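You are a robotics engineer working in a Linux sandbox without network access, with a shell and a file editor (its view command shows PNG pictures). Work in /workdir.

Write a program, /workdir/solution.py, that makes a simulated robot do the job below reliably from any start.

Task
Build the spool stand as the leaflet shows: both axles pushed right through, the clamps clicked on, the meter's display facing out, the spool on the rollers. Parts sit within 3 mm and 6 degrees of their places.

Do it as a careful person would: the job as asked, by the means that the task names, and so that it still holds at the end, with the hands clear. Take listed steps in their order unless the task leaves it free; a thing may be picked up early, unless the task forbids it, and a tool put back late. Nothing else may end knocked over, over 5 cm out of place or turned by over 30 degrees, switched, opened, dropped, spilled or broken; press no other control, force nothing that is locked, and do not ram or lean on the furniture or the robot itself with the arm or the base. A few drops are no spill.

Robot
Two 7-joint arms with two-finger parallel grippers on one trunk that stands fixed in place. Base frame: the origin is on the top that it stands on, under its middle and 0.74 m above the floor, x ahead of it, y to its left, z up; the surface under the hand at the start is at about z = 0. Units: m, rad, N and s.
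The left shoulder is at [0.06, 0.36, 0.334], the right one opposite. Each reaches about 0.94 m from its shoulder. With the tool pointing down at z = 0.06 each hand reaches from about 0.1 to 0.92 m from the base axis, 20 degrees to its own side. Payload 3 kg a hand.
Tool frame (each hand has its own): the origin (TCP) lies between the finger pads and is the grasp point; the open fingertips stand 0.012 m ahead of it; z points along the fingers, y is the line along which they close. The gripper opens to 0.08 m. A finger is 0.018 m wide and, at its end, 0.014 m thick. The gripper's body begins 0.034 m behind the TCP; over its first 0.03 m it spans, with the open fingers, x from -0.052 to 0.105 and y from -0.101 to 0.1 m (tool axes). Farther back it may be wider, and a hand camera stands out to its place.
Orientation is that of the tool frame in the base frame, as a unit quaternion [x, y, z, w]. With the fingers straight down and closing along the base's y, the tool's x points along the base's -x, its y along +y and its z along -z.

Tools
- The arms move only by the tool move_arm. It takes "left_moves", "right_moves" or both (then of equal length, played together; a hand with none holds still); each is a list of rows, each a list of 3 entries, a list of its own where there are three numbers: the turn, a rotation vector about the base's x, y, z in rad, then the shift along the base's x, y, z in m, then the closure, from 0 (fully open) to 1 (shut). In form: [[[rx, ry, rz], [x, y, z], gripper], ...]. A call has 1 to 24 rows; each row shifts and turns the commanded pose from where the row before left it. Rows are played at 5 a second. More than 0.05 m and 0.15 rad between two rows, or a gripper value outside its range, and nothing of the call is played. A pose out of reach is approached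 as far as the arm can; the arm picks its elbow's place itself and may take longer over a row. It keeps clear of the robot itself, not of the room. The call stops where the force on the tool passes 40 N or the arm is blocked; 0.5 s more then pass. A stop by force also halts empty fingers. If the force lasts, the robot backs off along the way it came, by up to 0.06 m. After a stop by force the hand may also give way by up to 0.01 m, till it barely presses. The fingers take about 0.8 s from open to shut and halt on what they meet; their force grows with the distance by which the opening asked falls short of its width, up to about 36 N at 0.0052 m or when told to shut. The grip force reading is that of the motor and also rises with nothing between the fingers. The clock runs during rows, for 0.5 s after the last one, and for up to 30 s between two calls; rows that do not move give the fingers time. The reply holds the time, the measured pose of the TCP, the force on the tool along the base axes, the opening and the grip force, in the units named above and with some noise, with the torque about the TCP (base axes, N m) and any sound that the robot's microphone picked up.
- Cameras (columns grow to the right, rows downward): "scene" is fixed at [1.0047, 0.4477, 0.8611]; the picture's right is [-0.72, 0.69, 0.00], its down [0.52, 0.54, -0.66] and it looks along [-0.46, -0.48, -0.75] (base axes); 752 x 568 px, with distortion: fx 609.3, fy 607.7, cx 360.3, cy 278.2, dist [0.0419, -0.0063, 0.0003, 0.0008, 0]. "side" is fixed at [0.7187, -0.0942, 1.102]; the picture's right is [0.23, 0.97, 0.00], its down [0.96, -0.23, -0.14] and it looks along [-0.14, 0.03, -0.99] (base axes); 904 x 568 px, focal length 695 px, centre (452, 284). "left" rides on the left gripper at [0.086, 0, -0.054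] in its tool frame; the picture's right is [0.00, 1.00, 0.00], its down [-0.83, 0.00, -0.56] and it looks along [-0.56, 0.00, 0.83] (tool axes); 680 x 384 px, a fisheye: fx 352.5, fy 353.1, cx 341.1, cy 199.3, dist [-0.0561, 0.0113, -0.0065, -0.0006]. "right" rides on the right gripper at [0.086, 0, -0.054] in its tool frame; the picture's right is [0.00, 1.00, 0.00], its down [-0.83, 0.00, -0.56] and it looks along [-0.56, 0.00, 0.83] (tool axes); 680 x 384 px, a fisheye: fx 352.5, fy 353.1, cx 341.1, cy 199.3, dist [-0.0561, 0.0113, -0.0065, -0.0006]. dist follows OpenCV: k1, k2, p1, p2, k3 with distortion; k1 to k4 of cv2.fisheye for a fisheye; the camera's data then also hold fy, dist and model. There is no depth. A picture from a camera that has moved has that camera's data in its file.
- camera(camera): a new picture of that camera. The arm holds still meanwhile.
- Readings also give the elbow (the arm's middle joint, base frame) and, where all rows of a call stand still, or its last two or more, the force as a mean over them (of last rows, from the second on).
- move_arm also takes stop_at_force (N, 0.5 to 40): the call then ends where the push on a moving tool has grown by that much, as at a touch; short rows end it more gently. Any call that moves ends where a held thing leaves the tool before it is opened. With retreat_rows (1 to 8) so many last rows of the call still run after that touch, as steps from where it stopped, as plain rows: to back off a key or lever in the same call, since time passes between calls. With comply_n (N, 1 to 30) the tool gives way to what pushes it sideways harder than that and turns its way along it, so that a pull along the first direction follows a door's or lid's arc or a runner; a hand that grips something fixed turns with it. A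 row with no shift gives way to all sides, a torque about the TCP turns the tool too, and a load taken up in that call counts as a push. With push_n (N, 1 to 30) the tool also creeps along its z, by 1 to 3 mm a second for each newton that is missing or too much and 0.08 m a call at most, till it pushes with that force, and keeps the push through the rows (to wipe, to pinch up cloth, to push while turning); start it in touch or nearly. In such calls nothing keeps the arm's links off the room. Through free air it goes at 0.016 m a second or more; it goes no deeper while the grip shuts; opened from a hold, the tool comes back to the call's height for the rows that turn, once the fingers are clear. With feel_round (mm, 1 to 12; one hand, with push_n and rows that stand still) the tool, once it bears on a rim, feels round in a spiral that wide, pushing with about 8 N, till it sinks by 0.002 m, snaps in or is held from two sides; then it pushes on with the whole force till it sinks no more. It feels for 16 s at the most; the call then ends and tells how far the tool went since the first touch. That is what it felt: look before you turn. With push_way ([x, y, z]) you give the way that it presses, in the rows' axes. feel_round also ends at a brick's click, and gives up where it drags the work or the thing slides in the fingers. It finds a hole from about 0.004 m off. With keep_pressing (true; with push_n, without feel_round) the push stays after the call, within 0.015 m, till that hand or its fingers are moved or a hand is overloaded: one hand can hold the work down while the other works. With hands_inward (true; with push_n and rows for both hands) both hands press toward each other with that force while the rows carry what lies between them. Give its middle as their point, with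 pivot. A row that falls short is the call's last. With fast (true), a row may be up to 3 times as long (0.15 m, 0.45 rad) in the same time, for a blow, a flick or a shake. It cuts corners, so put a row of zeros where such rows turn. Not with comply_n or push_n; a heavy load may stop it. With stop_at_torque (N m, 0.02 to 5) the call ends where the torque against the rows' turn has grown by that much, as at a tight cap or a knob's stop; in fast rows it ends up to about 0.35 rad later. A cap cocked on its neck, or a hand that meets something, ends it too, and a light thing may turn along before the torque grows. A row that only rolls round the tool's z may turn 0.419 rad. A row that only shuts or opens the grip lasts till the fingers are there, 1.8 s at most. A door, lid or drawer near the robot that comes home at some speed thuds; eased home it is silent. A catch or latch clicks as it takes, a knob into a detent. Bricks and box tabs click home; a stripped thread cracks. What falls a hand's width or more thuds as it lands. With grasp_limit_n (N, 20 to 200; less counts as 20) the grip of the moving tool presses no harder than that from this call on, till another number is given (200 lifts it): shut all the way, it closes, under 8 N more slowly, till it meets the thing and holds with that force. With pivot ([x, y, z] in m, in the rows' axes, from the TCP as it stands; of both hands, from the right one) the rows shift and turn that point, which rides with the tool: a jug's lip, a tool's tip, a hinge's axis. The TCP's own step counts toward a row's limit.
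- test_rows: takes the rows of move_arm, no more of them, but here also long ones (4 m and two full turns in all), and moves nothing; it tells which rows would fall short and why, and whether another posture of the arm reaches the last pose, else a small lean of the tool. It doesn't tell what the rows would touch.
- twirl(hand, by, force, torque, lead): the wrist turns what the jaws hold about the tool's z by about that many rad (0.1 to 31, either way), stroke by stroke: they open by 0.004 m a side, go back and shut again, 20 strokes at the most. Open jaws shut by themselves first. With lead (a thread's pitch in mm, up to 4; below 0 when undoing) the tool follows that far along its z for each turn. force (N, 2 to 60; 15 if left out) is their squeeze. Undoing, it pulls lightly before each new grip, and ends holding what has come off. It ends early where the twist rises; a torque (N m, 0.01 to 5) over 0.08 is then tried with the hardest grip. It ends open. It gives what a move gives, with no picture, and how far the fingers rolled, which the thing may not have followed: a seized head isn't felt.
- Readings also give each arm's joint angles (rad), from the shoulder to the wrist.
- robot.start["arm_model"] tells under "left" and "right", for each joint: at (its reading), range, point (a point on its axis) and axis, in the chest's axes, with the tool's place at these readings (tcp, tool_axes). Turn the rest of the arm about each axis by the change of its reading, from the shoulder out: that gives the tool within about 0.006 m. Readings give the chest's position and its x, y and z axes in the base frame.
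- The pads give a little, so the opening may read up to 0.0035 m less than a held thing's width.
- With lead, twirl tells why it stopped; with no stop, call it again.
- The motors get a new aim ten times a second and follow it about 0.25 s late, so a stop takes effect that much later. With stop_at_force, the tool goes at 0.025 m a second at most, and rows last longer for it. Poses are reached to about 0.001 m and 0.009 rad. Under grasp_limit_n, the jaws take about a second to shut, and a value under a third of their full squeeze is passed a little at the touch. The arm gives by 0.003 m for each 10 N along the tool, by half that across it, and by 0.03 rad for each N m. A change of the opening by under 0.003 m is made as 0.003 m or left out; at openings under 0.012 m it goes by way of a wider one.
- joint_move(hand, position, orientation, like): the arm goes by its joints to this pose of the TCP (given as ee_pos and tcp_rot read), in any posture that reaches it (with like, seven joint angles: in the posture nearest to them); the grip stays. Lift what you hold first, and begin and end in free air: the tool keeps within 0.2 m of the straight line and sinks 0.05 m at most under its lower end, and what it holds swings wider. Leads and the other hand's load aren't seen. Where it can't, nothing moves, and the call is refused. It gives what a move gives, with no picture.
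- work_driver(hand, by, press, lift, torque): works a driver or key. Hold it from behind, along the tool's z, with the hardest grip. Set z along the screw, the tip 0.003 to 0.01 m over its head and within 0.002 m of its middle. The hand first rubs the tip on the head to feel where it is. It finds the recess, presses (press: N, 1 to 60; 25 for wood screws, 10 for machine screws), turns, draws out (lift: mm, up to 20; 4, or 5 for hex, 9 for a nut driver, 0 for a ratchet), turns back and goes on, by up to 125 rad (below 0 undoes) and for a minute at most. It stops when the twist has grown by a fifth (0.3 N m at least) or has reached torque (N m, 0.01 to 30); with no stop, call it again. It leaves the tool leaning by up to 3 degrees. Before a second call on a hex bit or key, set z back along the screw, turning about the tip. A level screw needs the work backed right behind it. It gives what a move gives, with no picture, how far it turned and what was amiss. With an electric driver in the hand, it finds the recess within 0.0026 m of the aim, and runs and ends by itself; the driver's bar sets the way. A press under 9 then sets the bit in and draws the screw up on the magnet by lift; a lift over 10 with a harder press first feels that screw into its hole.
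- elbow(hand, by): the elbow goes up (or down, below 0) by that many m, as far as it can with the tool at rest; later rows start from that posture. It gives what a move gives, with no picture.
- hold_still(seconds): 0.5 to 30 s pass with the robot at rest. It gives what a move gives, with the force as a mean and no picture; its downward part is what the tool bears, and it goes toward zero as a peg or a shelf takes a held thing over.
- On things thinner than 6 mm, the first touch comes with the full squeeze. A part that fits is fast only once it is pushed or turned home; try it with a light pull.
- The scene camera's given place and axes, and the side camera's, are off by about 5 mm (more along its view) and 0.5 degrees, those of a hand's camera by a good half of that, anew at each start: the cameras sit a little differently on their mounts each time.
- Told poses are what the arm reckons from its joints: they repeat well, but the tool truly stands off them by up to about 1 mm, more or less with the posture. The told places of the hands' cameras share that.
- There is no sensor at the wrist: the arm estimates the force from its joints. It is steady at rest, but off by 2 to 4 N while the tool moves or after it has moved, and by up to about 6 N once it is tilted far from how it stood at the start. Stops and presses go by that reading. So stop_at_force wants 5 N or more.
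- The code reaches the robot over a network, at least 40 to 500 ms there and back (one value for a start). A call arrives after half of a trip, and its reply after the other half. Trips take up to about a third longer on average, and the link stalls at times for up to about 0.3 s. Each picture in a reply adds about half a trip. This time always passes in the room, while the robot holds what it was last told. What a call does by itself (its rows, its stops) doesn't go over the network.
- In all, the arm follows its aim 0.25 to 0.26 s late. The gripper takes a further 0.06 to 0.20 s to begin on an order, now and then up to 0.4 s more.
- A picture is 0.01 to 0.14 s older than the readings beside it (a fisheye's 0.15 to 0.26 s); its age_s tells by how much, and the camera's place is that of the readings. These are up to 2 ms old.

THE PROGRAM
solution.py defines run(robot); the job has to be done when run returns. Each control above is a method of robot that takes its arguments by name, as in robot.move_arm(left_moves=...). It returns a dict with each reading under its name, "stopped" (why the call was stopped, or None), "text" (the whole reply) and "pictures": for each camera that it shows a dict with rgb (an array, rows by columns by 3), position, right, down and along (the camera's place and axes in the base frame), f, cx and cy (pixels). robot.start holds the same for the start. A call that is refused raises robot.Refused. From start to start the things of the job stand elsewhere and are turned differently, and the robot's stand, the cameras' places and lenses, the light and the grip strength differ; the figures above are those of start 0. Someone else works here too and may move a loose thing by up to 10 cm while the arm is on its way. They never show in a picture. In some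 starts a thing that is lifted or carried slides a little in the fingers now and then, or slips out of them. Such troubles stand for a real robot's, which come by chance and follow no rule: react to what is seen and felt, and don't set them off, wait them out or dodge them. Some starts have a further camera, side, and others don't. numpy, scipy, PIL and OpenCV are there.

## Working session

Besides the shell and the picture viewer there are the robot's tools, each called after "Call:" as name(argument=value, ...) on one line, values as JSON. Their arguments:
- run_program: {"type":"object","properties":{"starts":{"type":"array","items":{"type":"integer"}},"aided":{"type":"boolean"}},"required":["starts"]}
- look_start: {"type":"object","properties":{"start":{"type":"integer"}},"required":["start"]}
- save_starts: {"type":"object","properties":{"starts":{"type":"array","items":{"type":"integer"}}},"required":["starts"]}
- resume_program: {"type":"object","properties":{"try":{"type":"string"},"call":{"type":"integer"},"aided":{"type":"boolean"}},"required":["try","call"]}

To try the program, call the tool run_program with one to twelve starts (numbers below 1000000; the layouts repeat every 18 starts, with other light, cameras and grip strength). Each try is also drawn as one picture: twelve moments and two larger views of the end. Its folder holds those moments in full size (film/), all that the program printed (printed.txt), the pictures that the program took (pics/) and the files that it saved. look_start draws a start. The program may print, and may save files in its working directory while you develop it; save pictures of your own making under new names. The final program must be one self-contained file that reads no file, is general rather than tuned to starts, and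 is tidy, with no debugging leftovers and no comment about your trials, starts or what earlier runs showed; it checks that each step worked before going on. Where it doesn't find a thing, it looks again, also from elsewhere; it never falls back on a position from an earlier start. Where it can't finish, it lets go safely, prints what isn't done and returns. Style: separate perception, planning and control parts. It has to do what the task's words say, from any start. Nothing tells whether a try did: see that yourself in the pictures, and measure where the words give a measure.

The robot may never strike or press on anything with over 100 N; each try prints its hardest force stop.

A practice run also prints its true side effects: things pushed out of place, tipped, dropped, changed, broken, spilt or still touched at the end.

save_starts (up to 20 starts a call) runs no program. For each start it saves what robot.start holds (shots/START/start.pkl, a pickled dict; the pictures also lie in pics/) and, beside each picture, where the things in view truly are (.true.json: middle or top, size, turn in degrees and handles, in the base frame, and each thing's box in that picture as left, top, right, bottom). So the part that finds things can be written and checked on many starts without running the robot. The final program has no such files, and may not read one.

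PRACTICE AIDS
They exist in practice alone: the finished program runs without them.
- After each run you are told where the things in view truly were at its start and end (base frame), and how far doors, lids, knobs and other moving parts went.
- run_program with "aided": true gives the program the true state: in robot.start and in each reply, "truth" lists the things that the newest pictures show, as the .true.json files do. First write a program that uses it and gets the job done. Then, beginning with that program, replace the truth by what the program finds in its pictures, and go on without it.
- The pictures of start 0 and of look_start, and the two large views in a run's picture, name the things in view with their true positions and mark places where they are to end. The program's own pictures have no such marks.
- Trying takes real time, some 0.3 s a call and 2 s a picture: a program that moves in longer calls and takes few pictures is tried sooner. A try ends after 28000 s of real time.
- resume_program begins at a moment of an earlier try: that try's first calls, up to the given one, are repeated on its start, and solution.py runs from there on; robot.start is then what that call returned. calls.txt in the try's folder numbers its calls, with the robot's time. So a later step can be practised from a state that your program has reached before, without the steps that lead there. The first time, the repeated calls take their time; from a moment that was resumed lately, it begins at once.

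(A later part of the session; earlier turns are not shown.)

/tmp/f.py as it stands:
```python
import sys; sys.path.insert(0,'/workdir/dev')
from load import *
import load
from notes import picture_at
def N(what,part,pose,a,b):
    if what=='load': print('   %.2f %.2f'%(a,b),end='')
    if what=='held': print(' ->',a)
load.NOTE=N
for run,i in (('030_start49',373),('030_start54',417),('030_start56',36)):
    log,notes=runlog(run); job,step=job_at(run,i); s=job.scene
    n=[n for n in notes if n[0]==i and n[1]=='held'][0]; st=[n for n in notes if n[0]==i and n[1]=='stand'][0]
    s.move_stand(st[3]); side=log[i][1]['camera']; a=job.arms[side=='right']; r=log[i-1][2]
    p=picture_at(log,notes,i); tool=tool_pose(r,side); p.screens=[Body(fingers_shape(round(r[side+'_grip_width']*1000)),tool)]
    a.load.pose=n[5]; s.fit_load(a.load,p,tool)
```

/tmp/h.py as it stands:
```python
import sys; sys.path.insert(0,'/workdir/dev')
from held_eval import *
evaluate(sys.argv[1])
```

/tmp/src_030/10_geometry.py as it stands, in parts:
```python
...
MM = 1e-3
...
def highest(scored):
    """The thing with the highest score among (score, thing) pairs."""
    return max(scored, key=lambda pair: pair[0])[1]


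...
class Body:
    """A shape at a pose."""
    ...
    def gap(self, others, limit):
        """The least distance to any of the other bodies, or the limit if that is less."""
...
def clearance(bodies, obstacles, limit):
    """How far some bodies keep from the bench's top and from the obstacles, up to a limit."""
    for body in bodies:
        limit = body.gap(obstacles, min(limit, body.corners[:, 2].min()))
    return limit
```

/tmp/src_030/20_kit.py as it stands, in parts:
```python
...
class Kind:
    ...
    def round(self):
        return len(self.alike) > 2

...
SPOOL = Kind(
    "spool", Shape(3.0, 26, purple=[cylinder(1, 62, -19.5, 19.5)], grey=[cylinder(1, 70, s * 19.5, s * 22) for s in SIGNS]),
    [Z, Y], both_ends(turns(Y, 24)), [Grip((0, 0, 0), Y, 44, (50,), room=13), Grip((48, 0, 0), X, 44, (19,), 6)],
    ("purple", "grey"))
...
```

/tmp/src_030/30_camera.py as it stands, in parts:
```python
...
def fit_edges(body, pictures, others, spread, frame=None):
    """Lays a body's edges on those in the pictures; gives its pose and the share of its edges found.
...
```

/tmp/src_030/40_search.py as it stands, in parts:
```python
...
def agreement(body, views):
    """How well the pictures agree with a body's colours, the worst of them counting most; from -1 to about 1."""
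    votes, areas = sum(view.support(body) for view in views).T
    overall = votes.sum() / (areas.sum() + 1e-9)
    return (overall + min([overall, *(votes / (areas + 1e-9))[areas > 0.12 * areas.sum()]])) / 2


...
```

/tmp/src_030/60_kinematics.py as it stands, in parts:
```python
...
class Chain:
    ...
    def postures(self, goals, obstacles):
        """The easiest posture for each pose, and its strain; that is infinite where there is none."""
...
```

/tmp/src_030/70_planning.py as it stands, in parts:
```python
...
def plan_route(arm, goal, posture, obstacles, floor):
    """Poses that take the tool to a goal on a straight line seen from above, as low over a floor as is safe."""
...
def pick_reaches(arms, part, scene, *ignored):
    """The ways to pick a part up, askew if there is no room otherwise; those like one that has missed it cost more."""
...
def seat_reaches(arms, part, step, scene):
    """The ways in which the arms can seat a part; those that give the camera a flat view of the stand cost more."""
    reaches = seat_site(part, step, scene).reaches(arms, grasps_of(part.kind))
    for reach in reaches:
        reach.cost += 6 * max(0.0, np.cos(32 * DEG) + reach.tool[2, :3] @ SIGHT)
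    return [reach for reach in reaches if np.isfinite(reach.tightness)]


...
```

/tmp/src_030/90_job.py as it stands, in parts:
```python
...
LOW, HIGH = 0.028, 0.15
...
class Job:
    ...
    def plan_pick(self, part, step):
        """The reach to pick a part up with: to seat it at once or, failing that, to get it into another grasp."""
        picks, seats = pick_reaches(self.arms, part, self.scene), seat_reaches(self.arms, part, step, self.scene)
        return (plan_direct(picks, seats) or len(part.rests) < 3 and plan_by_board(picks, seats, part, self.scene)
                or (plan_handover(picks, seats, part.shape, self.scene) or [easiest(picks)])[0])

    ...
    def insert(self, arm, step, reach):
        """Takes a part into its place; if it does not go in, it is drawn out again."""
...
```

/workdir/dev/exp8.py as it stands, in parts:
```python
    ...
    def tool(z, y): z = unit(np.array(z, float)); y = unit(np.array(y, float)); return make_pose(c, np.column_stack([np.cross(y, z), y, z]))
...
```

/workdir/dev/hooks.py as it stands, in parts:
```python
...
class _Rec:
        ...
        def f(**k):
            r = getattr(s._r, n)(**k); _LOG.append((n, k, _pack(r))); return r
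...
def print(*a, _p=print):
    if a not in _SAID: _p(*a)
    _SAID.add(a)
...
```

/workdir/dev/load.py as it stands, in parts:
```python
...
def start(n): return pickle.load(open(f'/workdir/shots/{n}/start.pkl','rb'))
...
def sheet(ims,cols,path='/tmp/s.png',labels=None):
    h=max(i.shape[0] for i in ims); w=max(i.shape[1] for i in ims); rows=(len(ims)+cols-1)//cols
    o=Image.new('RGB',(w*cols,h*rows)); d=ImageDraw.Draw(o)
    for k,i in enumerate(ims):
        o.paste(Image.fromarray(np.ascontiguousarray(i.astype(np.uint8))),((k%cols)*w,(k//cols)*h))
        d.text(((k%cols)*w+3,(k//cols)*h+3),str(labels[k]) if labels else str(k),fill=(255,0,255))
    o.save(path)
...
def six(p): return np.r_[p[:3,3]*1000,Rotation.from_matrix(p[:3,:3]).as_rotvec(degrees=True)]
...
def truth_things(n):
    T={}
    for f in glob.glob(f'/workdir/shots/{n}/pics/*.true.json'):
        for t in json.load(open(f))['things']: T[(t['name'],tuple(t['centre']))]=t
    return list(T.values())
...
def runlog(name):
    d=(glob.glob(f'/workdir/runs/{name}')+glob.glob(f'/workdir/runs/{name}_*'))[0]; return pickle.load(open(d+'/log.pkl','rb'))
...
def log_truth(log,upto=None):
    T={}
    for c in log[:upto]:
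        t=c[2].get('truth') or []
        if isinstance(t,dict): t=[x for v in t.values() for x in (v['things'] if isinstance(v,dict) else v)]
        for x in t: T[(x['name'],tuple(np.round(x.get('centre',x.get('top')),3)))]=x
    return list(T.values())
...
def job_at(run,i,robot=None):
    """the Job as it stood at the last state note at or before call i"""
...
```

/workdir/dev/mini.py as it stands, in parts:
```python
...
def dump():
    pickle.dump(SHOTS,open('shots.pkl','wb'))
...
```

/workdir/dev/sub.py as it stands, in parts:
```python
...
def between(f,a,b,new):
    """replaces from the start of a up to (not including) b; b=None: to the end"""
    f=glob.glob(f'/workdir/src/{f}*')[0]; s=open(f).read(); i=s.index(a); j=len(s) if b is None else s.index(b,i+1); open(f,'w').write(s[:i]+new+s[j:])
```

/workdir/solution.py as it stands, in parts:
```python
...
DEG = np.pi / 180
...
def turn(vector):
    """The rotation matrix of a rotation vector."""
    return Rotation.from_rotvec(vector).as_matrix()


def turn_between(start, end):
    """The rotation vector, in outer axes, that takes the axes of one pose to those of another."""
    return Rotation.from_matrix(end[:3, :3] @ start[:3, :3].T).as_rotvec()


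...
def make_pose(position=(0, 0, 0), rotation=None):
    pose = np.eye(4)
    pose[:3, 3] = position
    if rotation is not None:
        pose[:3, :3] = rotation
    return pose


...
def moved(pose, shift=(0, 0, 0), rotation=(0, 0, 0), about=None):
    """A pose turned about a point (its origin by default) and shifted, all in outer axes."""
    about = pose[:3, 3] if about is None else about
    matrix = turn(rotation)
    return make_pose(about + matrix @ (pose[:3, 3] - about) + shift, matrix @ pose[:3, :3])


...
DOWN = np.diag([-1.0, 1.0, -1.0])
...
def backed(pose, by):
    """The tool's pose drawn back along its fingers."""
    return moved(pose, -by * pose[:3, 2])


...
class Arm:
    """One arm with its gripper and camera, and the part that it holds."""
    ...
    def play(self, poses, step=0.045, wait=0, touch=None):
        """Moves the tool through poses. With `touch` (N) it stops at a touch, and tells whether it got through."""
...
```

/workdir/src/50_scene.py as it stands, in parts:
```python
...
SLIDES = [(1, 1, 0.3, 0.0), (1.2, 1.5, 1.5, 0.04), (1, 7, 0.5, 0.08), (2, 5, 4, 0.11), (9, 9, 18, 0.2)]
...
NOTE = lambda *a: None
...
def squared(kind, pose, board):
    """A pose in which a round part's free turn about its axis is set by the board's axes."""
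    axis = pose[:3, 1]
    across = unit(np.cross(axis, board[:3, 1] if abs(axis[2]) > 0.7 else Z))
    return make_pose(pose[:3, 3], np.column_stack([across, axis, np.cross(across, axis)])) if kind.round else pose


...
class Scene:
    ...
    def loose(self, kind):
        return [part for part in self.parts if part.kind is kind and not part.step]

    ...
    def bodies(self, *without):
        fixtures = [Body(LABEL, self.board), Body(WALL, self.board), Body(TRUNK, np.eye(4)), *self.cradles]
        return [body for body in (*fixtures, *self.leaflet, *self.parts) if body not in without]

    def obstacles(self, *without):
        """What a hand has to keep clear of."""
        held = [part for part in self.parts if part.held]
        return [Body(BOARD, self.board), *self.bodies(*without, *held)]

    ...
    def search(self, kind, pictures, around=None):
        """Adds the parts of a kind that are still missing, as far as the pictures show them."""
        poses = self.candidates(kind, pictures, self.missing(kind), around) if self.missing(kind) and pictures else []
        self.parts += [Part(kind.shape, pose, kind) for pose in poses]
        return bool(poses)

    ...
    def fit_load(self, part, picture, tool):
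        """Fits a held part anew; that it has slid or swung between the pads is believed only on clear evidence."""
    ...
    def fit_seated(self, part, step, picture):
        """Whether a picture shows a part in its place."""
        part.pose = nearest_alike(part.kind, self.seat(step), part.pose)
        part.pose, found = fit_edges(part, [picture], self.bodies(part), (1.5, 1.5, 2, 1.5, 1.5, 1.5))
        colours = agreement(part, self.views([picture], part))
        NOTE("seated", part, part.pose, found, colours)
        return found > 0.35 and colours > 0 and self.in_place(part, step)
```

```bash
cd /workdir && export OMP_NUM_THREADS=1 && cp /tmp/src_030/50_scene.py src/ && grep -n "def clearance" -B2 -A10 src/10_geometry.py && grep -n "def gap" -A14 src/10_geometry.py && cat > /tmp/e.py <<'EOF'
import sys; sys.path.insert(0,'/workdir/dev')
from sub import *
between('50','    def fit_load(','    def fit_seated(','''    def fit_load(self, part, picture, tool):
        """Fits a held part anew; that it has slid or swung between the pads is believed only on clear evidence."""
        views = self.views([picture], part)
        for _ in range(2):
            fits, before = [], part.corners
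            for across, along, swung, doubt in SLIDES:
                pose, found = fit_edges(part, [picture], self.bodies(part), (across, 0.4, along, 0.3, swung, 0.5), tool)
                body = Body(part.shape, pose)
                colours, stuck = agreement(body, views), body.gap([self.base], MM) < -2 * MM
                NOTE("load", part, pose, found, (colours, body.gap([self.base], MM) / MM))
                fits.append((max(found, 0 if doubt else 0.4) + colours / 2 - doubt * (1 + 2 * stuck), pose))
            NOTE("held", part, highest(fits), int(np.argmax([f[0] for f in fits])), part.pose)
            part.pose = highest(fits)
            if np.linalg.norm(part.corners - before, axis=1).max() < 4 * MM:
                break

''')
EOF
python /tmp/e.py && sed -i "s/'   %.2f %.2f'%(a,b)/'   %.2f %.2f %.1f'%(a,*b)/" /tmp/f.py && python /tmp/f.py && python /tmp/h.py after
```

```text
252-
253-
254:def clearance(bodies, obstacles, limit):
255-    """How far some bodies keep from the bench's top and from the obstacles, up to a limit."""
256-    for body in bodies:
257-        limit = body.gap(obstacles, min(limit, body.corners[:, 2].min()))
258-    return limit
238:    def gap_to_points(self, points, limit):
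239-        """The least distance to any of the points, or the limit if that is less."""
240-        points = carry(invert(self.pose), points)
241-        near = points[((points > self.shape.low - limit) & (points < self.shape.high + limit)).all(1)]
242-        return min(limit, self.shape.distance(near).min()) if len(near) else limit
243-
244:    def gap(self, others, limit):
245-        """The least distance to any of the other bodies, or the limit if that is less."""
246-        wire = self.wire
247-        for other in others:
248-            if np.linalg.norm(other.middle - self.middle) < other.shape.radius + self.shape.radius + limit:
249-                limit = other.gap_to_points(wire, limit)
250-                limit = self.gap_to_points(other.wire, limit)
251-        return limit
252-
253-
254-def clearance(bodies, obstacles, limit):
255-    """How far some bodies keep from the bench's top and from the obstacles, up to a limit."""
256-    for body in bodies:
257-        limit = body.gap(obstacles, min(limit, body.corners[:, 2].min()))
258-    return limit
   0.52 0.98 0.9   0.56 0.98 0.8   0.52 0.98 0.9   0.56 0.98 0.5   0.91 0.99 -3.8 -> 0
   0.47 0.99 0.8   0.52 0.98 0.9   0.51 0.98 1.0   0.57 0.98 0.5   0.76 0.99 -2.9 -> 1
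   0.73 0.52 0.7   0.73 0.52 0.7   0.73 0.52 0.9   0.73 0.53 -0.1   1.00 0.52 -6.0 -> 0
after
  cartridge 29 mean [ 0.3 -0.1 -0.3] sd [0.9 0.6 1.1] (20,35,1,1,4) (27,33,1,-3,5) (34,39,0,0,3) (42,37,1,1,3) (44,37,1,1,-5) (46,40,1,1,4)
  cheek     50 mean [ 0.1  0.2 -0.5] sd [0.6 0.8 0.6] 
  bearing   102 mean [-0.3 -0.1 -0.4] sd [1.3 0.7 1.2] (24,93,7,-8,1) (24,100,-3,2,0) (24,121,-3,2,1) (24,162,-4,2,1) (34,143,0,-4,1) (41,127,-1,-3,1) (42,176,-3,1,1) (45,157,-4,2,1)
  roller    60 mean [-0.8 -0.   0. ] sd [0.7 0.4 0.8] (34,211,-3,-1,0) (34,216,-3,-1,-2)
  axle      50 mean [-1.2  0.1  0.4] sd [1.3 0.6 1. ] (23,293,-6,7,-5) (34,232,-4,0,0) (34,251,-3,0,0) (34,268,-4,0,0) (34,278,-4,0,0)
  clamp     36 mean [-0.4 -0.2  0.5] sd [0.5 0.6 0.6] 
  guide     24 mean [-0.8  0.2  0. ] sd [0.6 0.9 0.5] 
  meter     31 mean [-0.3 -0.2 -0.6] sd [1.1 0.6 0.8] (20,388,-4,2,-3) (23,395,0,-2,-3) (44,393,-1,0,-4) (45,360,-1,0,-5) (46,552,-1,0,-4)
  spool     20 mean [-0.5 -0.  -0.1] sd [0.5 0.4 0.5] 
```

```bash
cd /workdir && export OMP_NUM_THREADS=1 && cat runs/030_start52/printed.txt | cut -c1-200; python dev/story.py 030_start52 15 2>&1 | cut -c1-200 | head -24; cat dev/calls.py
```

```text
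cheek: the cheek slipped out of the hand
axle: the axle slipped out of the hand
meter: the meter is not where it was
meter: the meter has slid in the hand
spool: the right arm fell short
spool: the right arm was stopped in row 5 (right hand): the force on the tool passed its limit at 40 N (the readings are from after the stop); the commanded pose is now the measured one
Stopped: the spool could not be put in. Not done: spool
calls 587 pics 126 cpu 434
   512 confirm spool 0.89 0.88 T[134 163  80] y-48 t90 e[ 1.1 -0.7 -0.3]
   514 trouble the right arm fell short
   516 confirm spool 0.91 0.89 T[134 163  80] y-48 t90 e[ 0.6 -0.8 -0.3]
   519 trouble the right arm fell short
   521 confirm spool 0.92 0.88 T[134 163  80] y-48 t90 e[ 0.  -0.5 -0.2]
   524 trouble the right arm fell short
   526 confirm spool 0.93 0.88 T[134 163  80] y-48 t90 e[ 0.2 -0.5 -0.2]
   529 trouble the right arm fell short
   531 confirm spool 0.92 0.88 T[134 163  80] y-48 t90 e[ 0.6 -1.1 -0.2]
   533 trouble the right arm fell short
   535 confirm spool 0.93 0.88 T[134 163  80] y-48 t90 e[ 0.5 -0.7 -0.2]
   538 trouble the right arm fell short
   541 confirm spool 0.91 0.89 T[134 163  80] y-48 t90 e[ 0.7 -0.9 -0.2]
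   544 trouble the right arm fell short
   546 confirm spool 0.93 0.87 T[134 163  80] y-48 t90 e[ 0.4 -0.8 -0.2]
   549 trouble the right arm was stopped in row 5 (right hand): the force on the tool passed its limit at 40 N (the readings are from after the stop); the commanded pose is now the measured one
   551 confirm spool 0.90 0.86 T[134 163  80] y-146 t90 e[ 0.4 -1.1 -0.3]
   554 trouble the right arm fell short
   556 confirm spool 0.88 0.88 T[134 163  80] y-146 t90 e[ 0.5 -1.  -0.3]
   558 trouble the right arm fell short
   560 confirm spool 0.90 0.88 T[134 163  80] y-146 t90 e[ 0.4 -0.9 -0.3]
   562 trouble the right arm fell short
   566 trouble the right arm fell short
   574 confirm spool 0.81 0.81 T[134 163  80] y-141 t90 e[ 2.  -2.3 -0.2]
"""calls.py RUN lo:hi : prints the calls"""
import sys; sys.path.insert(0,'/workdir/dev')
from load import *
log,notes=runlog(sys.argv[1]); lo,hi=map(int,sys.argv[2].split(':'))
for i in range(lo,min(hi+1,len(log))):
    m,k,r=log[i]
    if m!='move_arm': print(i,m,k); continue
    s='left' if 'left_moves' in k else 'right'; rows=k[s+'_moves']
    print(i,s[0],len(rows),'d',np.round(sum(np.array(x[1]) for x in rows)*1000,1),'r',np.round(sum(np.array(x[0]) for x in rows)/DEG,1),'g%.0f'%(80*(1-rows[-1][2])),k.get('stop_at_force',''),'->',np.round(np.array(r[s+'_ee_pos'])*1000,1),'F',r[s+'_force'],'w%.1f'%(r[s+'_grip_width']*1000),(r['stopped'] or '')[:40], 'HEARD '+r['text'].split('heard:')[1][:30] if 'heard:' in r['text'] else '')
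```

```bash
cd /workdir && export OMP_NUM_THREADS=1 && python dev/calls.py 030_start52 510:519; python dev/calls.py 030_start52 545:550; cat > /tmp/g.py <<'EOF'
import sys; sys.path.insert(0,'/workdir/dev')
from load import *
log,notes=runlog('030_start52')
for i in (513,517,518,548):
    r=log[i][2]; print(i,[l for l in r['text'].split('\n') if 'short' in l or 'clear' in l or 'reach' in l][:3], r['right_joint angles'],r['right_elbow'],r['left_joint angles'],r['left_elbow'],r['left_ee_pos'])
job,step=job_at('030_start52',512); s=job.scene
part=s.loose(SPOOL)[0]; print(six(part.pose))
picks=pick_reaches(job.arms,part,s); seats=seat_reaches(job.arms,part,step,s)
for a in job.arms:
    print(a.side)
    for r in sorted([r for r in picks if r.arm is a],key=lambda r:r.cost+r.grasp.cost)[:5]:
        print('  pick %.1f %.1f %.1f'%(r.cost,r.grasp.cost,r.tightness),six(r.tool),a.chain.postures(r.tool[None],s.obstacles(part))[0][0],['%.1f'%(q.cost+q.tightness) for q in seats if q.arm is a and q.grasp is r.grasp])
    print('  seats',sorted('%.1f'%(q.cost+q.tightness) for q in seats if q.arm is a))
print([six(b.pose) for b in s.leaflet]); print(job.arms[0].chain.low,job.arms[0].chain.high,job.arms[0].chain.points)
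EOF
python /tmp/g.py; ls runs/030_start52 runs/030_start52/film
```

```text
510 r 24 d [-241.3  503.   -42. ] r [ 18.9  -1.2 149.1] g60  -> [239.5 104.1 285.6] F [1.4, -0.3, 1.9] w60.1  
511 r 1 d [0 0 0] r [0. 0. 0.] g60  -> [239.8 103.9 285.7] F [1.4, -0.3, 2.0] w60.1  
512 camera {'camera': 'right'}
513 r 24 d [ -86.2   76.6 -116.5] r [-5.1  5.8 74.3] g54  -> [153.9 181.4 366.8] F [0.5, -1.9, 1.4] w54.2  
514 r 3 d [ 39.4 -30.4   5. ] r [0. 0. 0.] g54  -> [193.  150.8 371.7] F [-1.0, -0.3, 2.6] w54.2  
515 r 20 d [ 44.  -47.8 -83.1] r [  3.3   0.5 -75. ] g54  -> [236.9 102.  289. ] F [1.1, 0.0, 1.2] w54.2  
516 camera {'camera': 'right'}
517 r 24 d [-85.2  76.2  12.4] r [ -35.5  -13.8 -101. ] g54  -> [167.6 163.2 290.1] F [0.0, 0.2, 2.0] w54.2  
518 r 5 d [   0.     0.  -129.6] r [-0.  0. -0.] g54  -> [167.9 162.5 266.4] F [0.6, 0.2, 2.5] w54.2  
519 r 3 d [ 36.9 -27.3  19.8] r [0. 0. 0.] g54  -> [204.8 134.4 285.7] F [0.3, -1.1, 1.9] w54.2  
545 r 17 d [ 44. -87. -17.] r [ 17.4 -31.9 -56.9] g54  -> [236.5 103.5 289.8] F [2.1, -0.3, 0.8] w54.2  
546 camera {'camera': 'right'}
547 r 24 d [-85.1  76.4  55.6] r [-41.   -9.1 -99.7] g54  -> [166.7 165.7 290.6] F [0.4, -1.4, 3.7] w54.2  
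548 r 6 d [   0.     0.  -172.8] r [-0.  0. -0.] g54  -> [167.1 167.2 155.5] F [3.8, 0.9, 6.2] w54.2 stopped in row 5 (right hand): the force 
549 r 3 d [ 31.4 -23.8  30.7] r [0. 0. 0.] g54  -> [198.3 143.3 184.9] F [1.9, -1.8, 2.4] w54.2  
550 r 16 d [ -5.2 -83.5 102.5] r [20.6 -5.8 57.9] g54  -> [192.9  59.2 287.1] F [2.5, 0.9, 1.5] w54.2  
513 ['right hand out of reach, approached as far as the arm can: row 18 (row 18: the arm would meet the other arm; short by 0.024 m and 0.0 rad)'] [1.21, 0.124, 0.15, 1.789, 0.117, 1.461, -2.592] [0.091, -0.2432, 0.6372] [0.134, -0.384, -0.26, 2.466, -0.11, 1.049, -0.047] [0.019, 0.387, 0.657] [0.4802, 0.4199, 0.3306]
517 ['right hand out of reach, approached as far as the arm can: row 18 (row 18: the arm would meet the other arm; short by 0.034 m and 0.035 rad)'] [1.253, 0.14, 0.086, 1.965, 0.089, 1.281, 0.136] [0.0921, -0.239, 0.636] [0.134, -0.384, -0.258, 2.466, -0.11, 1.049, -0.047] [0.019, 0.387, 0.657] [0.4802, 0.4199, 0.3306]
518 ['right hand out of reach, approached as far as the arm can: row 1 (row 1: the arm would meet the other arm; short by 0.019 m and 0.0 rad)'] [1.25, 0.164, 0.089, 1.997, 0.089, 1.227, 0.133] [0.095, -0.232, 0.6319] [0.134, -0.384, -0.258, 2.466, -0.11, 1.049, -0.047] [0.019, 0.387, 0.657] [0.4802, 0.4198, 0.3306]
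548 [] [0.639, 0.415, 0.709, 2.101, -0.11, 0.927, 0.272] [0.1761, -0.207, 0.5981] [0.133, -0.384, -0.258, 2.466, -0.11, 1.047, -0.049] [0.019, 0.387, 0.657] [0.4803, 0.42, 0.3304]
[136.54 161.99  79.05  -0.05  -0.02  45.23]
left
  pick 2.6 6.0 inf [ 179.87  186.61   92.5   -52.15 -126.59  -21.57] [0.9  0.06 0.   2.78 0.1  1.08 0.04] []
  pick 3.2 6.0 inf [ 179.87  186.61   92.5  -140.99   58.07   58.33] [ 0.9   0.06  0.    2.78  0.1   1.08 -3.1 ] []
  pick 3.7 6.0 inf [ 182.02  184.48   88.56  -46.49 -112.86  -26.81] [0.89 0.27 0.   2.6  0.09 1.32 0.03] []
  pick 4.3 6.0 inf [ 182.02  184.48   88.56 -128.96   53.12   74.38] [ 0.4   0.31  0.45  2.6  -0.02  1.31 -3.  ] []
  seats ['0.6', '0.6', '0.6', '0.6', '0.6', '0.6', '0.6', '0.6', '0.6', '0.6', '0.6', '0.6', '0.6', '0.6', '0.6', '0.6', '0.6', '0.6', '0.6', '0.6', '0.6', '0.6', '0.6', '0.6', '0.6', '0.6', '0.6', '0.6', '0.6', '0.6', '0.6', '0.6', '0.6', '0.6', '0.6', '0.6', '0.6', '0.6', '0.6', '0.6', '0.6', '0.6', '0.6', '0.6', '0.6', '0.6', '0.6', '0.6', '0.8', '0.8', '0.8', '0.8', '0.8', '0.8', '0.8', '0.8', '0.8', '0.8', '0.8', '0.8', '0.8', '0.8', '0.8', '0.8', '0.8', '0.8', '0.8', '0.8', '0.8', '0.8', '0.8', '0.8', '0.8', '0.8', '0.8', '0.8', '0.8', '0.8', '0.8', '0.8', '0.8', '0.8', '0.8', '0.8', '0.8', '0.8', '0.8', '0.8', '0.8', '0.8', '0.8', '0.8', '0.8', '0.8', '0.8', '0.8', '1.1', '1.1', '1.1', '1.1', '1.1', '1.1', '1.1', '1.1', '1.1', '1.1', '1.1', '1.1', '1.1', '1.1', '1.1', '1.1', '1.1', '1.1', '1.1', '1.1', '1.1', '1.1', '1.1', '1.1', '1.1', '1.1', '1.1', '1.1', '1.1', '1.1', '1.1', '1.1', '1.1', '1.1', '1.1', '1.1', '1.1', '1.1', '1.1', '1.1', '1.1', '1.1', '1.1', '1.1', '1.1', '1.1', '1.1', '1.1', '1.2', '1.2', '1.2', '1.2', '1.2', '1.2', '1.2', '1.2', '1.2', '1.2', '1.2', '1.2', '1.2', '1.2', '1.2',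 '1.2', '1.2', '1.2', '1.2', '1.2', '1.2', '1.2', '1.2', '1.2', '1.2', '1.2', '1.2', '1.2', '1.2', '1.2', '1.2', '1.2', '1.2', '1.2', '1.2', '1.2', '1.2', '1.2', '1.2', '1.2', '1.2', '1.2', '1.2', '1.2', '1.2', '1.2', '1.2', '1.2']
right
  pick 1.8 0.0 0.0 [ 145.62  171.2   127.35   63.8  -153.21    8.47] [ 0.51  0.59  0.9   2.08 -0.39  0.94  0.85] ['0.6', '1.2', '2.0', '0.6']
  pick 1.9 0.0 0.0 [145.62 171.2  127.35 159.64  66.48 -20.99] [ 0.51  0.59  0.9   2.08 -0.39  0.94 -2.29] ['2.0', '0.6', '0.6', '1.2']
  pick 2.0 0.0 0.0 [ 154.12  179.76  122.35   58.26 -139.92   15.68] [0.91 0.59 0.45 1.85 0.03 1.21 0.55] ['1.2', '2.0', '0.6', '0.6']
  pick 2.2 0.0 0.0 [154.12 179.76 122.35 151.04  62.89 -40.44] [ 0.91  0.59  0.45  1.85  0.03  1.21 -2.6 ] ['0.6', '0.6', '1.2', '2.0']
  pick 3.1 0.0 0.0 [ 161.41  187.11  114.41   52.62 -126.4    21.86] [0.91 0.8  0.45 1.56 0.07 1.53 0.53] ['1.2', '2.0', '0.6', '0.6']
  seats ['0.6', '0.6', '0.6', '0.6', '0.6', '0.6', '0.6', '0.6', '0.6', '0.6', '0.6', '0.6', '0.6', '0.6', '0.6', '0.6', '0.6', '0.6', '0.6', '0.6', '0.6', '0.6', '0.6', '0.6', '0.6', '0.6', '0.6', '0.6', '0.6', '0.6', '0.6', '0.6', '0.6', '0.6', '0.6', '0.6', '0.6', '0.6', '0.6', '0.6', '0.6', '0.6', '0.6', '0.6', '0.6', '0.6', '0.6', '0.6', '0.6', '0.6', '0.6', '0.6', '0.6', '0.6', '0.6', '0.6', '0.6', '0.6', '0.6', '0.6', '0.6', '0.6', '0.6', '0.6', '0.6', '0.6', '0.6', '0.6', '0.6', '0.6', '0.6', '0.6', '0.6', '0.6', '0.6', '0.6', '0.6', '0.6', '0.6', '0.6', '0.6', '0.6', '0.6', '0.6', '0.6', '0.6', '0.6', '0.6', '0.6', '0.6', '0.6', '0.6', '0.6', '0.6', '0.6', '0.6', '1.2', '1.2', '1.2', '1.2', '1.2', '1.2', '1.2', '1.2', '1.2', '1.2', '1.2', '1.2', '1.2', '1.2', '1.2', '1.2', '1.2', '1.2', '1.2', '1.2', '1.2', '1.2', '1.2', '1.2', '1.2', '1.2', '1.2', '1.2', '1.2',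 '1.2', '1.2', '1.2', '1.2', '1.2', '1.2', '1.2', '1.2', '1.2', '1.2', '1.2', '1.2', '1.2', '1.2', '1.2', '1.2', '1.2', '1.2', '1.2', '2.0', '2.0', '2.0', '2.0', '2.0', '2.0', '2.0', '2.0', '2.0', '2.0', '2.0', '2.0', '2.0', '2.0', '2.0', '2.0', '2.0', '2.0', '2.0', '2.0', '2.0', '2.0', '2.0', '2.0', '2.0', '2.0', '2.0', '2.0', '2.0', '2.0', '2.0', '2.0', '2.0', '2.0', '2.0', '2.0', '2.0', '2.0', '2.0', '2.0', '2.0', '2.0', '2.0', '2.0', '2.0', '2.0', '2.0', '2.0']
[array([ 290.28, -151.28,    6.94,   11.59,  -28.51,   44.02])]
[-2.86 -1.73 -2.86  0.1  -2.86 -0.2  -3.65] [2.86 1.73 2.86 3.04 2.86 3.12 2.08] [[0.06 0.36 0.33]
 [0.06 0.36 0.33]
 [0.08 0.35 0.65]
 [0.15 0.31 0.64]
 [0.48 0.12 0.53]
 [0.48 0.12 0.53]
 [0.56 0.07 0.43]]
runs/030_start52:
calls.txt
film
film.png
log.pkl
pics
printed.txt
solution.py

runs/030_start52/film:
00_0s.png
01_62s.png
02_101s.png
03_164s.png
04_244s.png
05_340s.png
06_482s.png
07_677s.png
08_887s.png
09_1122s.png
10_1316s.png
11_1492s.png
```

```bash
cd /workdir && export OMP_NUM_THREADS=1 && python - <<'EOF'
import sys; sys.path.insert(0,'/workdir/dev')
from load import *
for n in (16,34):
    print(n,[(t['centre'],t.get('yaw')) for t in truth_things(n) if 'spool' in t['name']][:1])
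for r in ('026_start34','030_start52'):
    log,notes=runlog(r); print(r,[(t['centre']) for t in log_truth(log) if 'spool' in t['name']][:4], six([n for n in notes if n[1]=='state'][0][5]['board']))
im=[np.array(Image.open(f'/workdir/runs/030_start52/film/{f}').convert('RGB')) for f in ('10_1316s.png','11_1492s.png')]
sheet(im,2)
EOF
python dev/story.py 026_start34 15 | cut -c1-200 | head
```

```text
16 [([0.134, 0.163, 0.08], -89.0)]
34 [([0.134, 0.163, 0.08], -89.0)]
026_start34 [[0.134, 0.163, 0.08]] [416.21 -20.89  -0.    -0.     0.    45.09]
030_start52 [[0.134, 0.163, 0.08]] [416.89 -21.02  -0.06   0.     0.    44.96]
```

View /tmp/s.png

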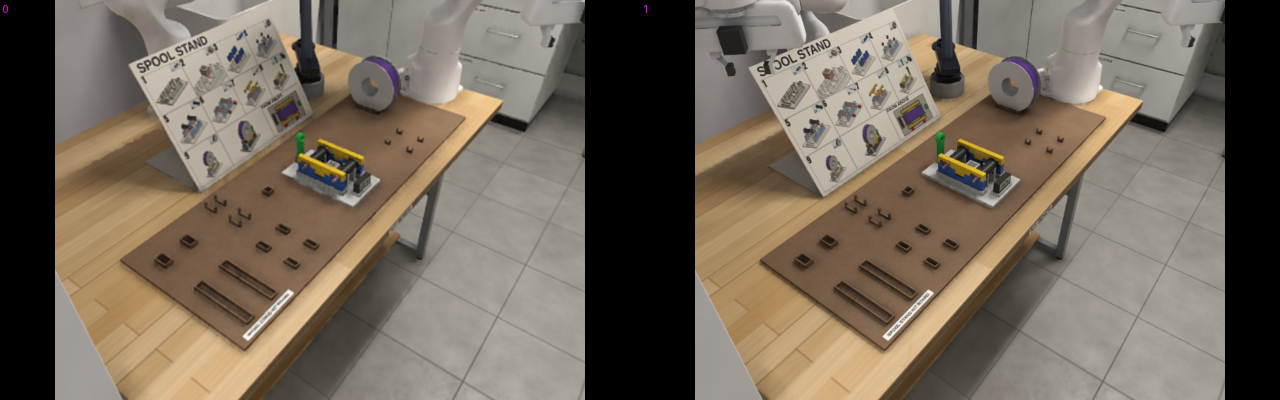

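```bash
cd /workdir && export OMP_NUM_THREADS=1 && cat dev/build.sh && cat > dev/probe.py <<'EOF'


def run(robot):
    arms = [Arm(robot, s) for s in ("left", "right")]
    for a in arms:
        a.play([make_pose((0.48, 0.42 if a.side == "left" else -0.40, 0.33), DOWN)], wait=1)
    out = []
    def test(arm, poses, tag):
        rows = [[turn_between(a, b).tolist(), (b - a)[:3, 3].tolist(), 0.3] for a, b in zip([arm.aim, *poses], poses)]
        try:
            r = robot.test_rows(**{arm.side + "_moves": rows})
            out.append((arm.side, tag, poses, r["text"]))
        except robot.Refused as e:
            out.append((arm.side, tag, poses, "REFUSED " + str(e)))
    def via(arm, yaw, rot, pos):
        s = 1 if arm.side == "left" else -1
        return [make_pose((0.45, 0.2 * s, 0.25), turn(yaw / 2 * DEG * Z) @ DOWN), make_pose((0.42, pos[1], 0.2), rot)]
    spool = np.array([0.134, 0.163, 0.08])
    for arm in arms:
        for yaw in (45, -135):
            for lean in (-30, -15, 0, 15, 30, 45, 60):
                rot = turn(45 * DEG * Z) @ turn(lean * DEG * Y) @ turn((yaw - 45) * DEG * Z) @ DOWN
                g = make_pose(spool - 0.05 * rot[:, 2], rot)
                y = yaw if arm.side == "left" or yaw > 0 else yaw + 360
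                test(arm, via(arm, y, rot, g[:3, 3]) + [moved(backed(g, 0.045), 0.05 * Z), backed(g, 0.045), g, moved(g, 0.04 * Z)], ("spool", yaw, lean))
    arm = arms[0]
    for y in np.arange(-0.35, 0.46, 0.05):
        for z in (0.03, 0.13):
            for yaw in (0, -45, -90, -135, -180):
                for lean in (0, 30):
                    if lean and yaw in (-45, -135): continue
                    rot = turn(lean * DEG * Y) @ turn(yaw * DEG * Z) @ DOWN
                    test(arm, via(arm, yaw, rot, (0, y)) + [make_pose((x, y, z), rot) for x in np.linspace(0.40, 0.02, 20)], ("ray", y, z, yaw, lean))
    import pickle
    pickle.dump((out, robot.start["arm_model"], [a.reply for a in arms]), open("probe.pkl", "wb"))
    print(out[0][3][:600]); print(out[-1][3][:900])
EOF
cat src/*.py > solution.py && cat dev/probe.py >> solution.py
```

```text
#!/bin/bash
# build.sh [final]  : concatenates src/*.py (+ dev hooks unless 'final') into solution.py
cd /workdir; cat src/*.py > solution.py
[ "$1" = final ] || cat dev/hooks.py ${1:+dev/$1} >> solution.py
python -m py_compile solution.py && wc -l solution.py
```

Call:
run_program(starts=[16], aided=true)

```text
start 16: the program ran to its end; ended at 100 s after 302 calls; force stops 0; side effects: none; picture: runs/031_start16/film.png
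truly, at the start (base frame, m): side cheek middle [0.816, -0.215, 0.027], turned -145.0 degrees; side cheek middle [0.702, -0.207, 0.027], turned 135.0 degrees; red bearing middle [0.675, -0.124, 0.019], turned 45.0 degrees; red bearing middle [0.632, -0.082, 0.019], turned 45.0 degrees; red bearing middle [0.625, -0.174, 0.019], turned 45.0 degrees; red bearing middle [0.583, -0.131, 0.019], turned 45.0 degrees; flanged roller middle [0.54, -0.216, 0.026], turned 45.0 degrees; knobbed axle middle [0.334, 0.224, 0.021], turned 45.0 degrees; flanged roller middle [0.491, -0.266, 0.026], turned 45.0 degrees; knobbed axle middle [0.292, 0.181, 0.021], turned 45.0 degrees; desiccant cartridge middle [0.569, -0.046, 0.022], turned 135.0 degrees; humidity meter middle [0.298, 0.359, 0.007], turned 139.0 degrees; filament guide middle [0.463, -0.152, 0.048], turned 135.0 degrees; sample spool middle [0.134, 0.163, 0.08], turned -89.0 degrees; bearing clamp middle [0.637, -0.36, 0.022], turned 135.0 degrees; bearing clamp middle [0.593, -0.317, 0.022], turned 135.0 degrees
truly, at the end (base frame, m): side cheek middle [0.816, -0.215, 0.027], turned -145.0 degrees; side cheek middle [0.702, -0.207, 0.027], turned 135.0 degrees; red bearing middle [0.675, -0.124, 0.019], turned 45.0 degrees; red bearing middle [0.632, -0.082, 0.019], turned 45.0 degrees; red bearing middle [0.625, -0.174, 0.019], turned 45.0 degrees; red bearing middle [0.583, -0.131, 0.019], turned 45.0 degrees; flanged roller middle [0.54, -0.216, 0.026], turned 45.0 degrees; knobbed axle middle [0.334, 0.224, 0.021], turned 45.0 degrees; flanged roller middle [0.491, -0.266, 0.026], turned 45.0 degrees; knobbed axle middle [0.292, 0.181, 0.021], turned 45.0 degrees; desiccant cartridge middle [0.569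, -0.046, 0.022], turned 135.0 degrees; humidity meter middle [0.298, 0.359, 0.007], turned 139.0 degrees; filament guide middle [0.463, -0.152, 0.048], turned 135.0 degrees; sample spool middle [0.134, 0.163, 0.08], turned -89.0 degrees; bearing clamp middle [0.637, -0.36, 0.022], turned 135.0 degrees; bearing clamp middle [0.593, -0.317, 0.022], turned 135.0 degrees
every row is in reach
left hand would fall short: row 13, 14, 15, 16, 17, 18, 19, 20, 21, 22 (row 13: the arm would meet the robot's body; short by 0.006 m and 0.0 rad; no clear posture reaches the last pose from here)
```

```bash
cd /workdir && export OMP_NUM_THREADS=1 && dev/build.sh && cat > /tmp/q.py <<'EOF'
import sys,re; sys.path.insert(0,'/workdir/dev')
from load import *
out,model,replies=pickle.load(open('/workdir/runs/031_start16/probe.pkl','rb'))
for side,tag,poses,text in out:
    if tag[0]=='spool': print(side,tag,text[:170].replace('hand would fall short','').replace('the arm would',''))
import collections
T=collections.defaultdict(dict)
for side,tag,poses,text in out:
    if tag[0]=='ray':
        m=re.search(r'\(row (\d+): ([^;]*);',text)
        why={'the arm would meet the robot\'s body':'b','the arm would meet the other arm':'o'}.get(m.group(2),m.group(2)[-8:]) if m else ''
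        T[tag[2:]][round(tag[1],2)]='%3d%s'%(poses[int(m.group(1))-1][0,3]*1000,why) if m else '  - '
print(' '*18,' '.join('%4d'%(y*1000) for y in next(iter(T.values()))))
for k,v in T.items(): print('%-18s'%str(k),' '.join(v.values()))
EOF
python /tmp/q.py
```

```text
2174 solution.py
left ('spool', 45, -30) every row is in reach
left ('spool', 45, -15) left : row 5, 6 (row 5: joint 2, 4 at its end (1 is at the shoulder); short by 0.043 m and 0.0 rad; no clear posture reaches the last pose from here;
left ('spool', 45, 0) left : row 3, 4, 5, 6 (row 3: joint 2, 4 at its end (1 is at the shoulder); short by 0.049 m and 0.0 rad; another posture of the arm reaches the last
left ('spool', 45, 15) left : row 3, 4, 5, 6 (row 3: joint 2, 4 at its end (1 is at the shoulder); short by 0.054 m and 0.0 rad; another posture of the arm reaches the last
left ('spool', 45, 30) left : row 3, 4, 5, 6 (row 3:  meet the robot's body; short by 0.037 m and 0.0 rad; another posture of the arm reaches the last pose)
left ('spool', 45, 45) left : row 3, 4, 5, 6 (row 3:  meet the robot's body; short by 0.015 m and 0.0 rad; no clear posture reaches the last pose from here; it
left ('spool', 45, 60) left : row 4, 5, 6 (row 4:  meet the robot's body; short by 0.017 m and 0.0 rad; no clear posture reaches the last pose from here; it do
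left ('spool', -135, -30) every row is in reach
left ('spool', -135, -15) left : row 5, 6 (row 5: joint 2, 4 at its end (1 is at the shoulder); short by 0.043 m and 0.0 rad; no clear posture reaches the last pose from here;
left ('spool', -135, 0) left : row 3, 4, 5, 6 (row 3: joint 2, 4 at its end (1 is at the shoulder); short by 0.049 m and 0.0 rad; another posture of the arm reaches the last
left ('spool', -135, 15) left : row 3, 4, 5, 6 (row 3: joint 2, 4 at its end (1 is at the shoulder); short by 0.054 m and 0.0 rad; another posture of the arm reaches the last
left ('spool', -135, 30) left : row 3, 4, 5, 6 (row 3:  meet the robot's body; short by 0.034 m and 0.0 rad; another posture of the arm reaches the last pose)
left ('spool', -135, 45) left : row 3, 4, 5, 6 (row 3:  meet the robot's body; short by 0.015 m and 0.0 rad; no clear posture reaches the last pose from here; it
left ('spool', -135, 60) left : row 4, 5, 6 (row 4:  meet the robot's body; short by 0.017 m and 0.0 rad; no clear posture reaches the last pose from here; it do
right ('spool', 45, -30) every row is in reach
right ('spool', 45, -15) every row is in reach
right ('spool', 45, 0) right : row 3, 4 (row 3:  meet the other arm; short by 0.049 m and 0.0 rad; another posture of the arm reaches the last pose)
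right ('spool', 45, 15) right : row 3, 4 (row 3:  meet the other arm; short by 0.028 m and 0.0 rad; another posture of the arm reaches the last pose)
right ('spool', 45, 30) right : row 5 (row 5:  meet the robot's body; short by 0.007 m and 0.0 rad; another posture of the arm reaches the last pose)
right ('spool', 45, 45) right : row 2, 3, 4, 5, 6 (row 2: the arm is stretched; short by 0.019 m and 0.035 rad; another posture of the arm reaches the last pose)
right ('spool', 45, 60) right : row 2, 3, 4, 5, 6 (row 2: the arm is stretched; short by 0.061 m and 0.175 rad; no clear posture reaches the last pose from here; it does wit
right ('spool', -135, -30) every row is in reach
right ('spool', -135, -15) every row is in reach
right ('spool', -135, 0) right : row 3, 4, 5, 6 (row 3:  meet the other arm; short by 0.033 m and 0.0 rad; another posture of the arm reaches the last pose)
right ('spool', -135, 15) right : row 3, 4, 5, 6 (row 3:  meet the other arm; short by 0.027 m and 0.0 rad; another posture of the arm reaches the last pose)
right ('spool', -135, 30) right : row 5 (row 5:  meet the robot's body; short by 0.007 m and 0.0 rad; another posture of the arm reaches the last pose)
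right ('spool', -135, 45) right : row 2, 3, 4, 5, 6 (row 2: the arm is stretched; short by 0.019 m and 0.087 rad; another posture of the arm reaches the last pose)
right ('spool', -135, 60) right : row 2, 3, 4, 5, 6 (row 2: the arm is stretched; short by 0.061 m and 0.314 rad; no clear posture reaches the last pose from here; it does wit
                   -350 -300 -250 -200 -150 -100  -50    0   50  100  150  200  250  300  350  400  450
(0.03, 0, 0)       420o 420o 200b 140b  40b  60b  60b 120b  60b  40houlder)   -  160b 200b 240houlder) 260houlder) 260houlder) 200b
(0.03, 0, 30)      420o 420o 140b 120b   -   20b  60b  60b  60b  20b   -  140houlder) 140houlder) 200houlder) 220houlder) 220houlder) 160b
(0.03, -45, 0)     420o 420o 220b 180b  20b  80b 100b  80b 100b  80b   -  180b 220b 240houlder) 200b 240b 240houlder)
(0.03, -90, 0)     420o 420o 200b  80o  20b  40b 100b 120b 100b   -   80b 160b 200b 240houlder) 260houlder) 260houlder) 200b
(0.03, -90, 30)    420o 420o 160b   -    -    -   80b 100b  80b   -   40b 120b 160b 200houlder) 220houlder) 220houlder) 160b
(0.03, -135, 0)    420o 420o 160b  80o  20b 100b 100b  80b  60b   -    -  180houlder) 220houlder) 240houlder) 220b 200b 160b
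(0.03, -180, 0)    420o 420o 180b 160b  20b  40b  60b  80b  60b  40b   -  140b 160b 200b 200b 200b 180b
(0.03, -180, 30)   420o 420o 140b 120b   -   20b  60b  40b  60b  20b   -  140houlder) 140houlder) 180houlder) 200houlder) 220houlder) 200houlder)
(0.13, 0, 0)       420o 420o 160o 140o  40b  40b  60b 100b  20b   -  200houlder) 260houlder) 280houlder) 300houlder) 320b 300houlder) 300houlder)
(0.13, 0, 30)      420o 420o 140o  80b   -    -   20b  40b  20b   -   80houlder) 120houlder) 160houlder) 180b 200b 200b 180houlder)
(0.13, -45, 0)     420o 420o 180o 140o  20b  60b  60b  20b  60b  40b 200houlder) 260houlder) 280houlder) 300houlder) 320b 300houlder) 300houlder)
(0.13, -90, 0)     420o 420o 160o 140o  20b  40b  40b 100b   -    -  200houlder) 260houlder) 280houlder) 300houlder) 320b 300houlder) 300houlder)
(0.13, -90, 30)    420o 420o 120b  20o   -    -    -   40b   -    -   80houlder) 120houlder) 160houlder) 200b 200b 200b 180houlder)
(0.13, -135, 0)    420o 420o 160o 140o  20b  40b  80b  20b  20b   -  200houlder) 260houlder) 280houlder) 300houlder) 320b 300houlder) 300houlder)
(0.13, -180, 0)    420o 420o 160o 140o  20b  40b  20b  40b  20b   -  200houlder) 260houlder) 280houlder) 320b 320b 320b 320b
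(0.13, -180, 30)   420o 420o 160o  80b   -    -   20b   -   20b   -   80houlder) 120houlder) 160houlder) 200houlder) 200b 200b 200b
```

```bash
cd /workdir && export OMP_NUM_THREADS=1 && cat > /tmp/g.py <<'EOF'
import sys; sys.path.insert(0,'/workdir/dev')
from load import *
log,notes=runlog('030_start52')
job,step=job_at('030_start52',509); s=job.scene
a=job.arms[1]; a.reply=log[511][2]; a.aim=a.pose; a.opening=54
part=s.loose(SPOOL)[0]; part.pose=[n for n in notes if n[0]==512 and n[1]=='confirm'][0][3]; part.pose=squared(SPOOL,part.pose,s.board)
r=job.plan_pick(part,step); print(r.arm.side,six(r.tool),r.cost,six(a.pose))
goal=backed(r.tool,0.045); obs=s.obstacles()
q,st=a.chain.postures(goal[None],obs); print(q,st,a.joints)
for p in plan_route(a,goal,q[0],obs,LOW):
    b=a.bodies(p); print(six(p),[ '%d'%(1000*clearance(b,[o],0.1)) for o in (obs[3],part,s.leaflet[0])])
EOF
python /tmp/g.py
```

```text
right [144.27 171.41 128.02 160.    65.89 -21.07] 1.8202411116672312 [ 239.8   103.9   285.7  -168.84   45.3    22.21]
[[ 0.51  0.5   0.9   2.04 -0.27  1.02 -2.36]] [1.56] [ 1.18 -0.1  -0.04  2.32  0.33  0.92 -1.68]
[ 239.8   103.9   285.7  -168.84   45.3    22.21] ['100', '100', '100']
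[ 228.89  113.36  285.7  -175.96   32.24   18.23] ['100', '100', '100']
[217.99 122.83 285.7  175.3  -17.39 -15.27] ['100', '100', '100']
[207.08 132.29 285.7  173.35  -2.73 -14.04] ['84', '100', '100']
[196.17 141.75 285.7  170.84  11.6  -14.24] ['60', '100', '100']
[185.27 151.22 285.7  168.07  25.6  -15.46] ['39', '100', '100']
[174.36 160.68 285.7  165.23  39.28 -17.3 ] ['25', '100', '100']
[163.45 170.14 387.49 162.5   52.7  -19.31] ['24', '100', '100']
[152.54 179.6  387.49 160.    65.89 -21.07] ['15', '100', '100']
[152.54 179.6  171.49 160.    65.89 -21.07] ['2', '15', '100']
```

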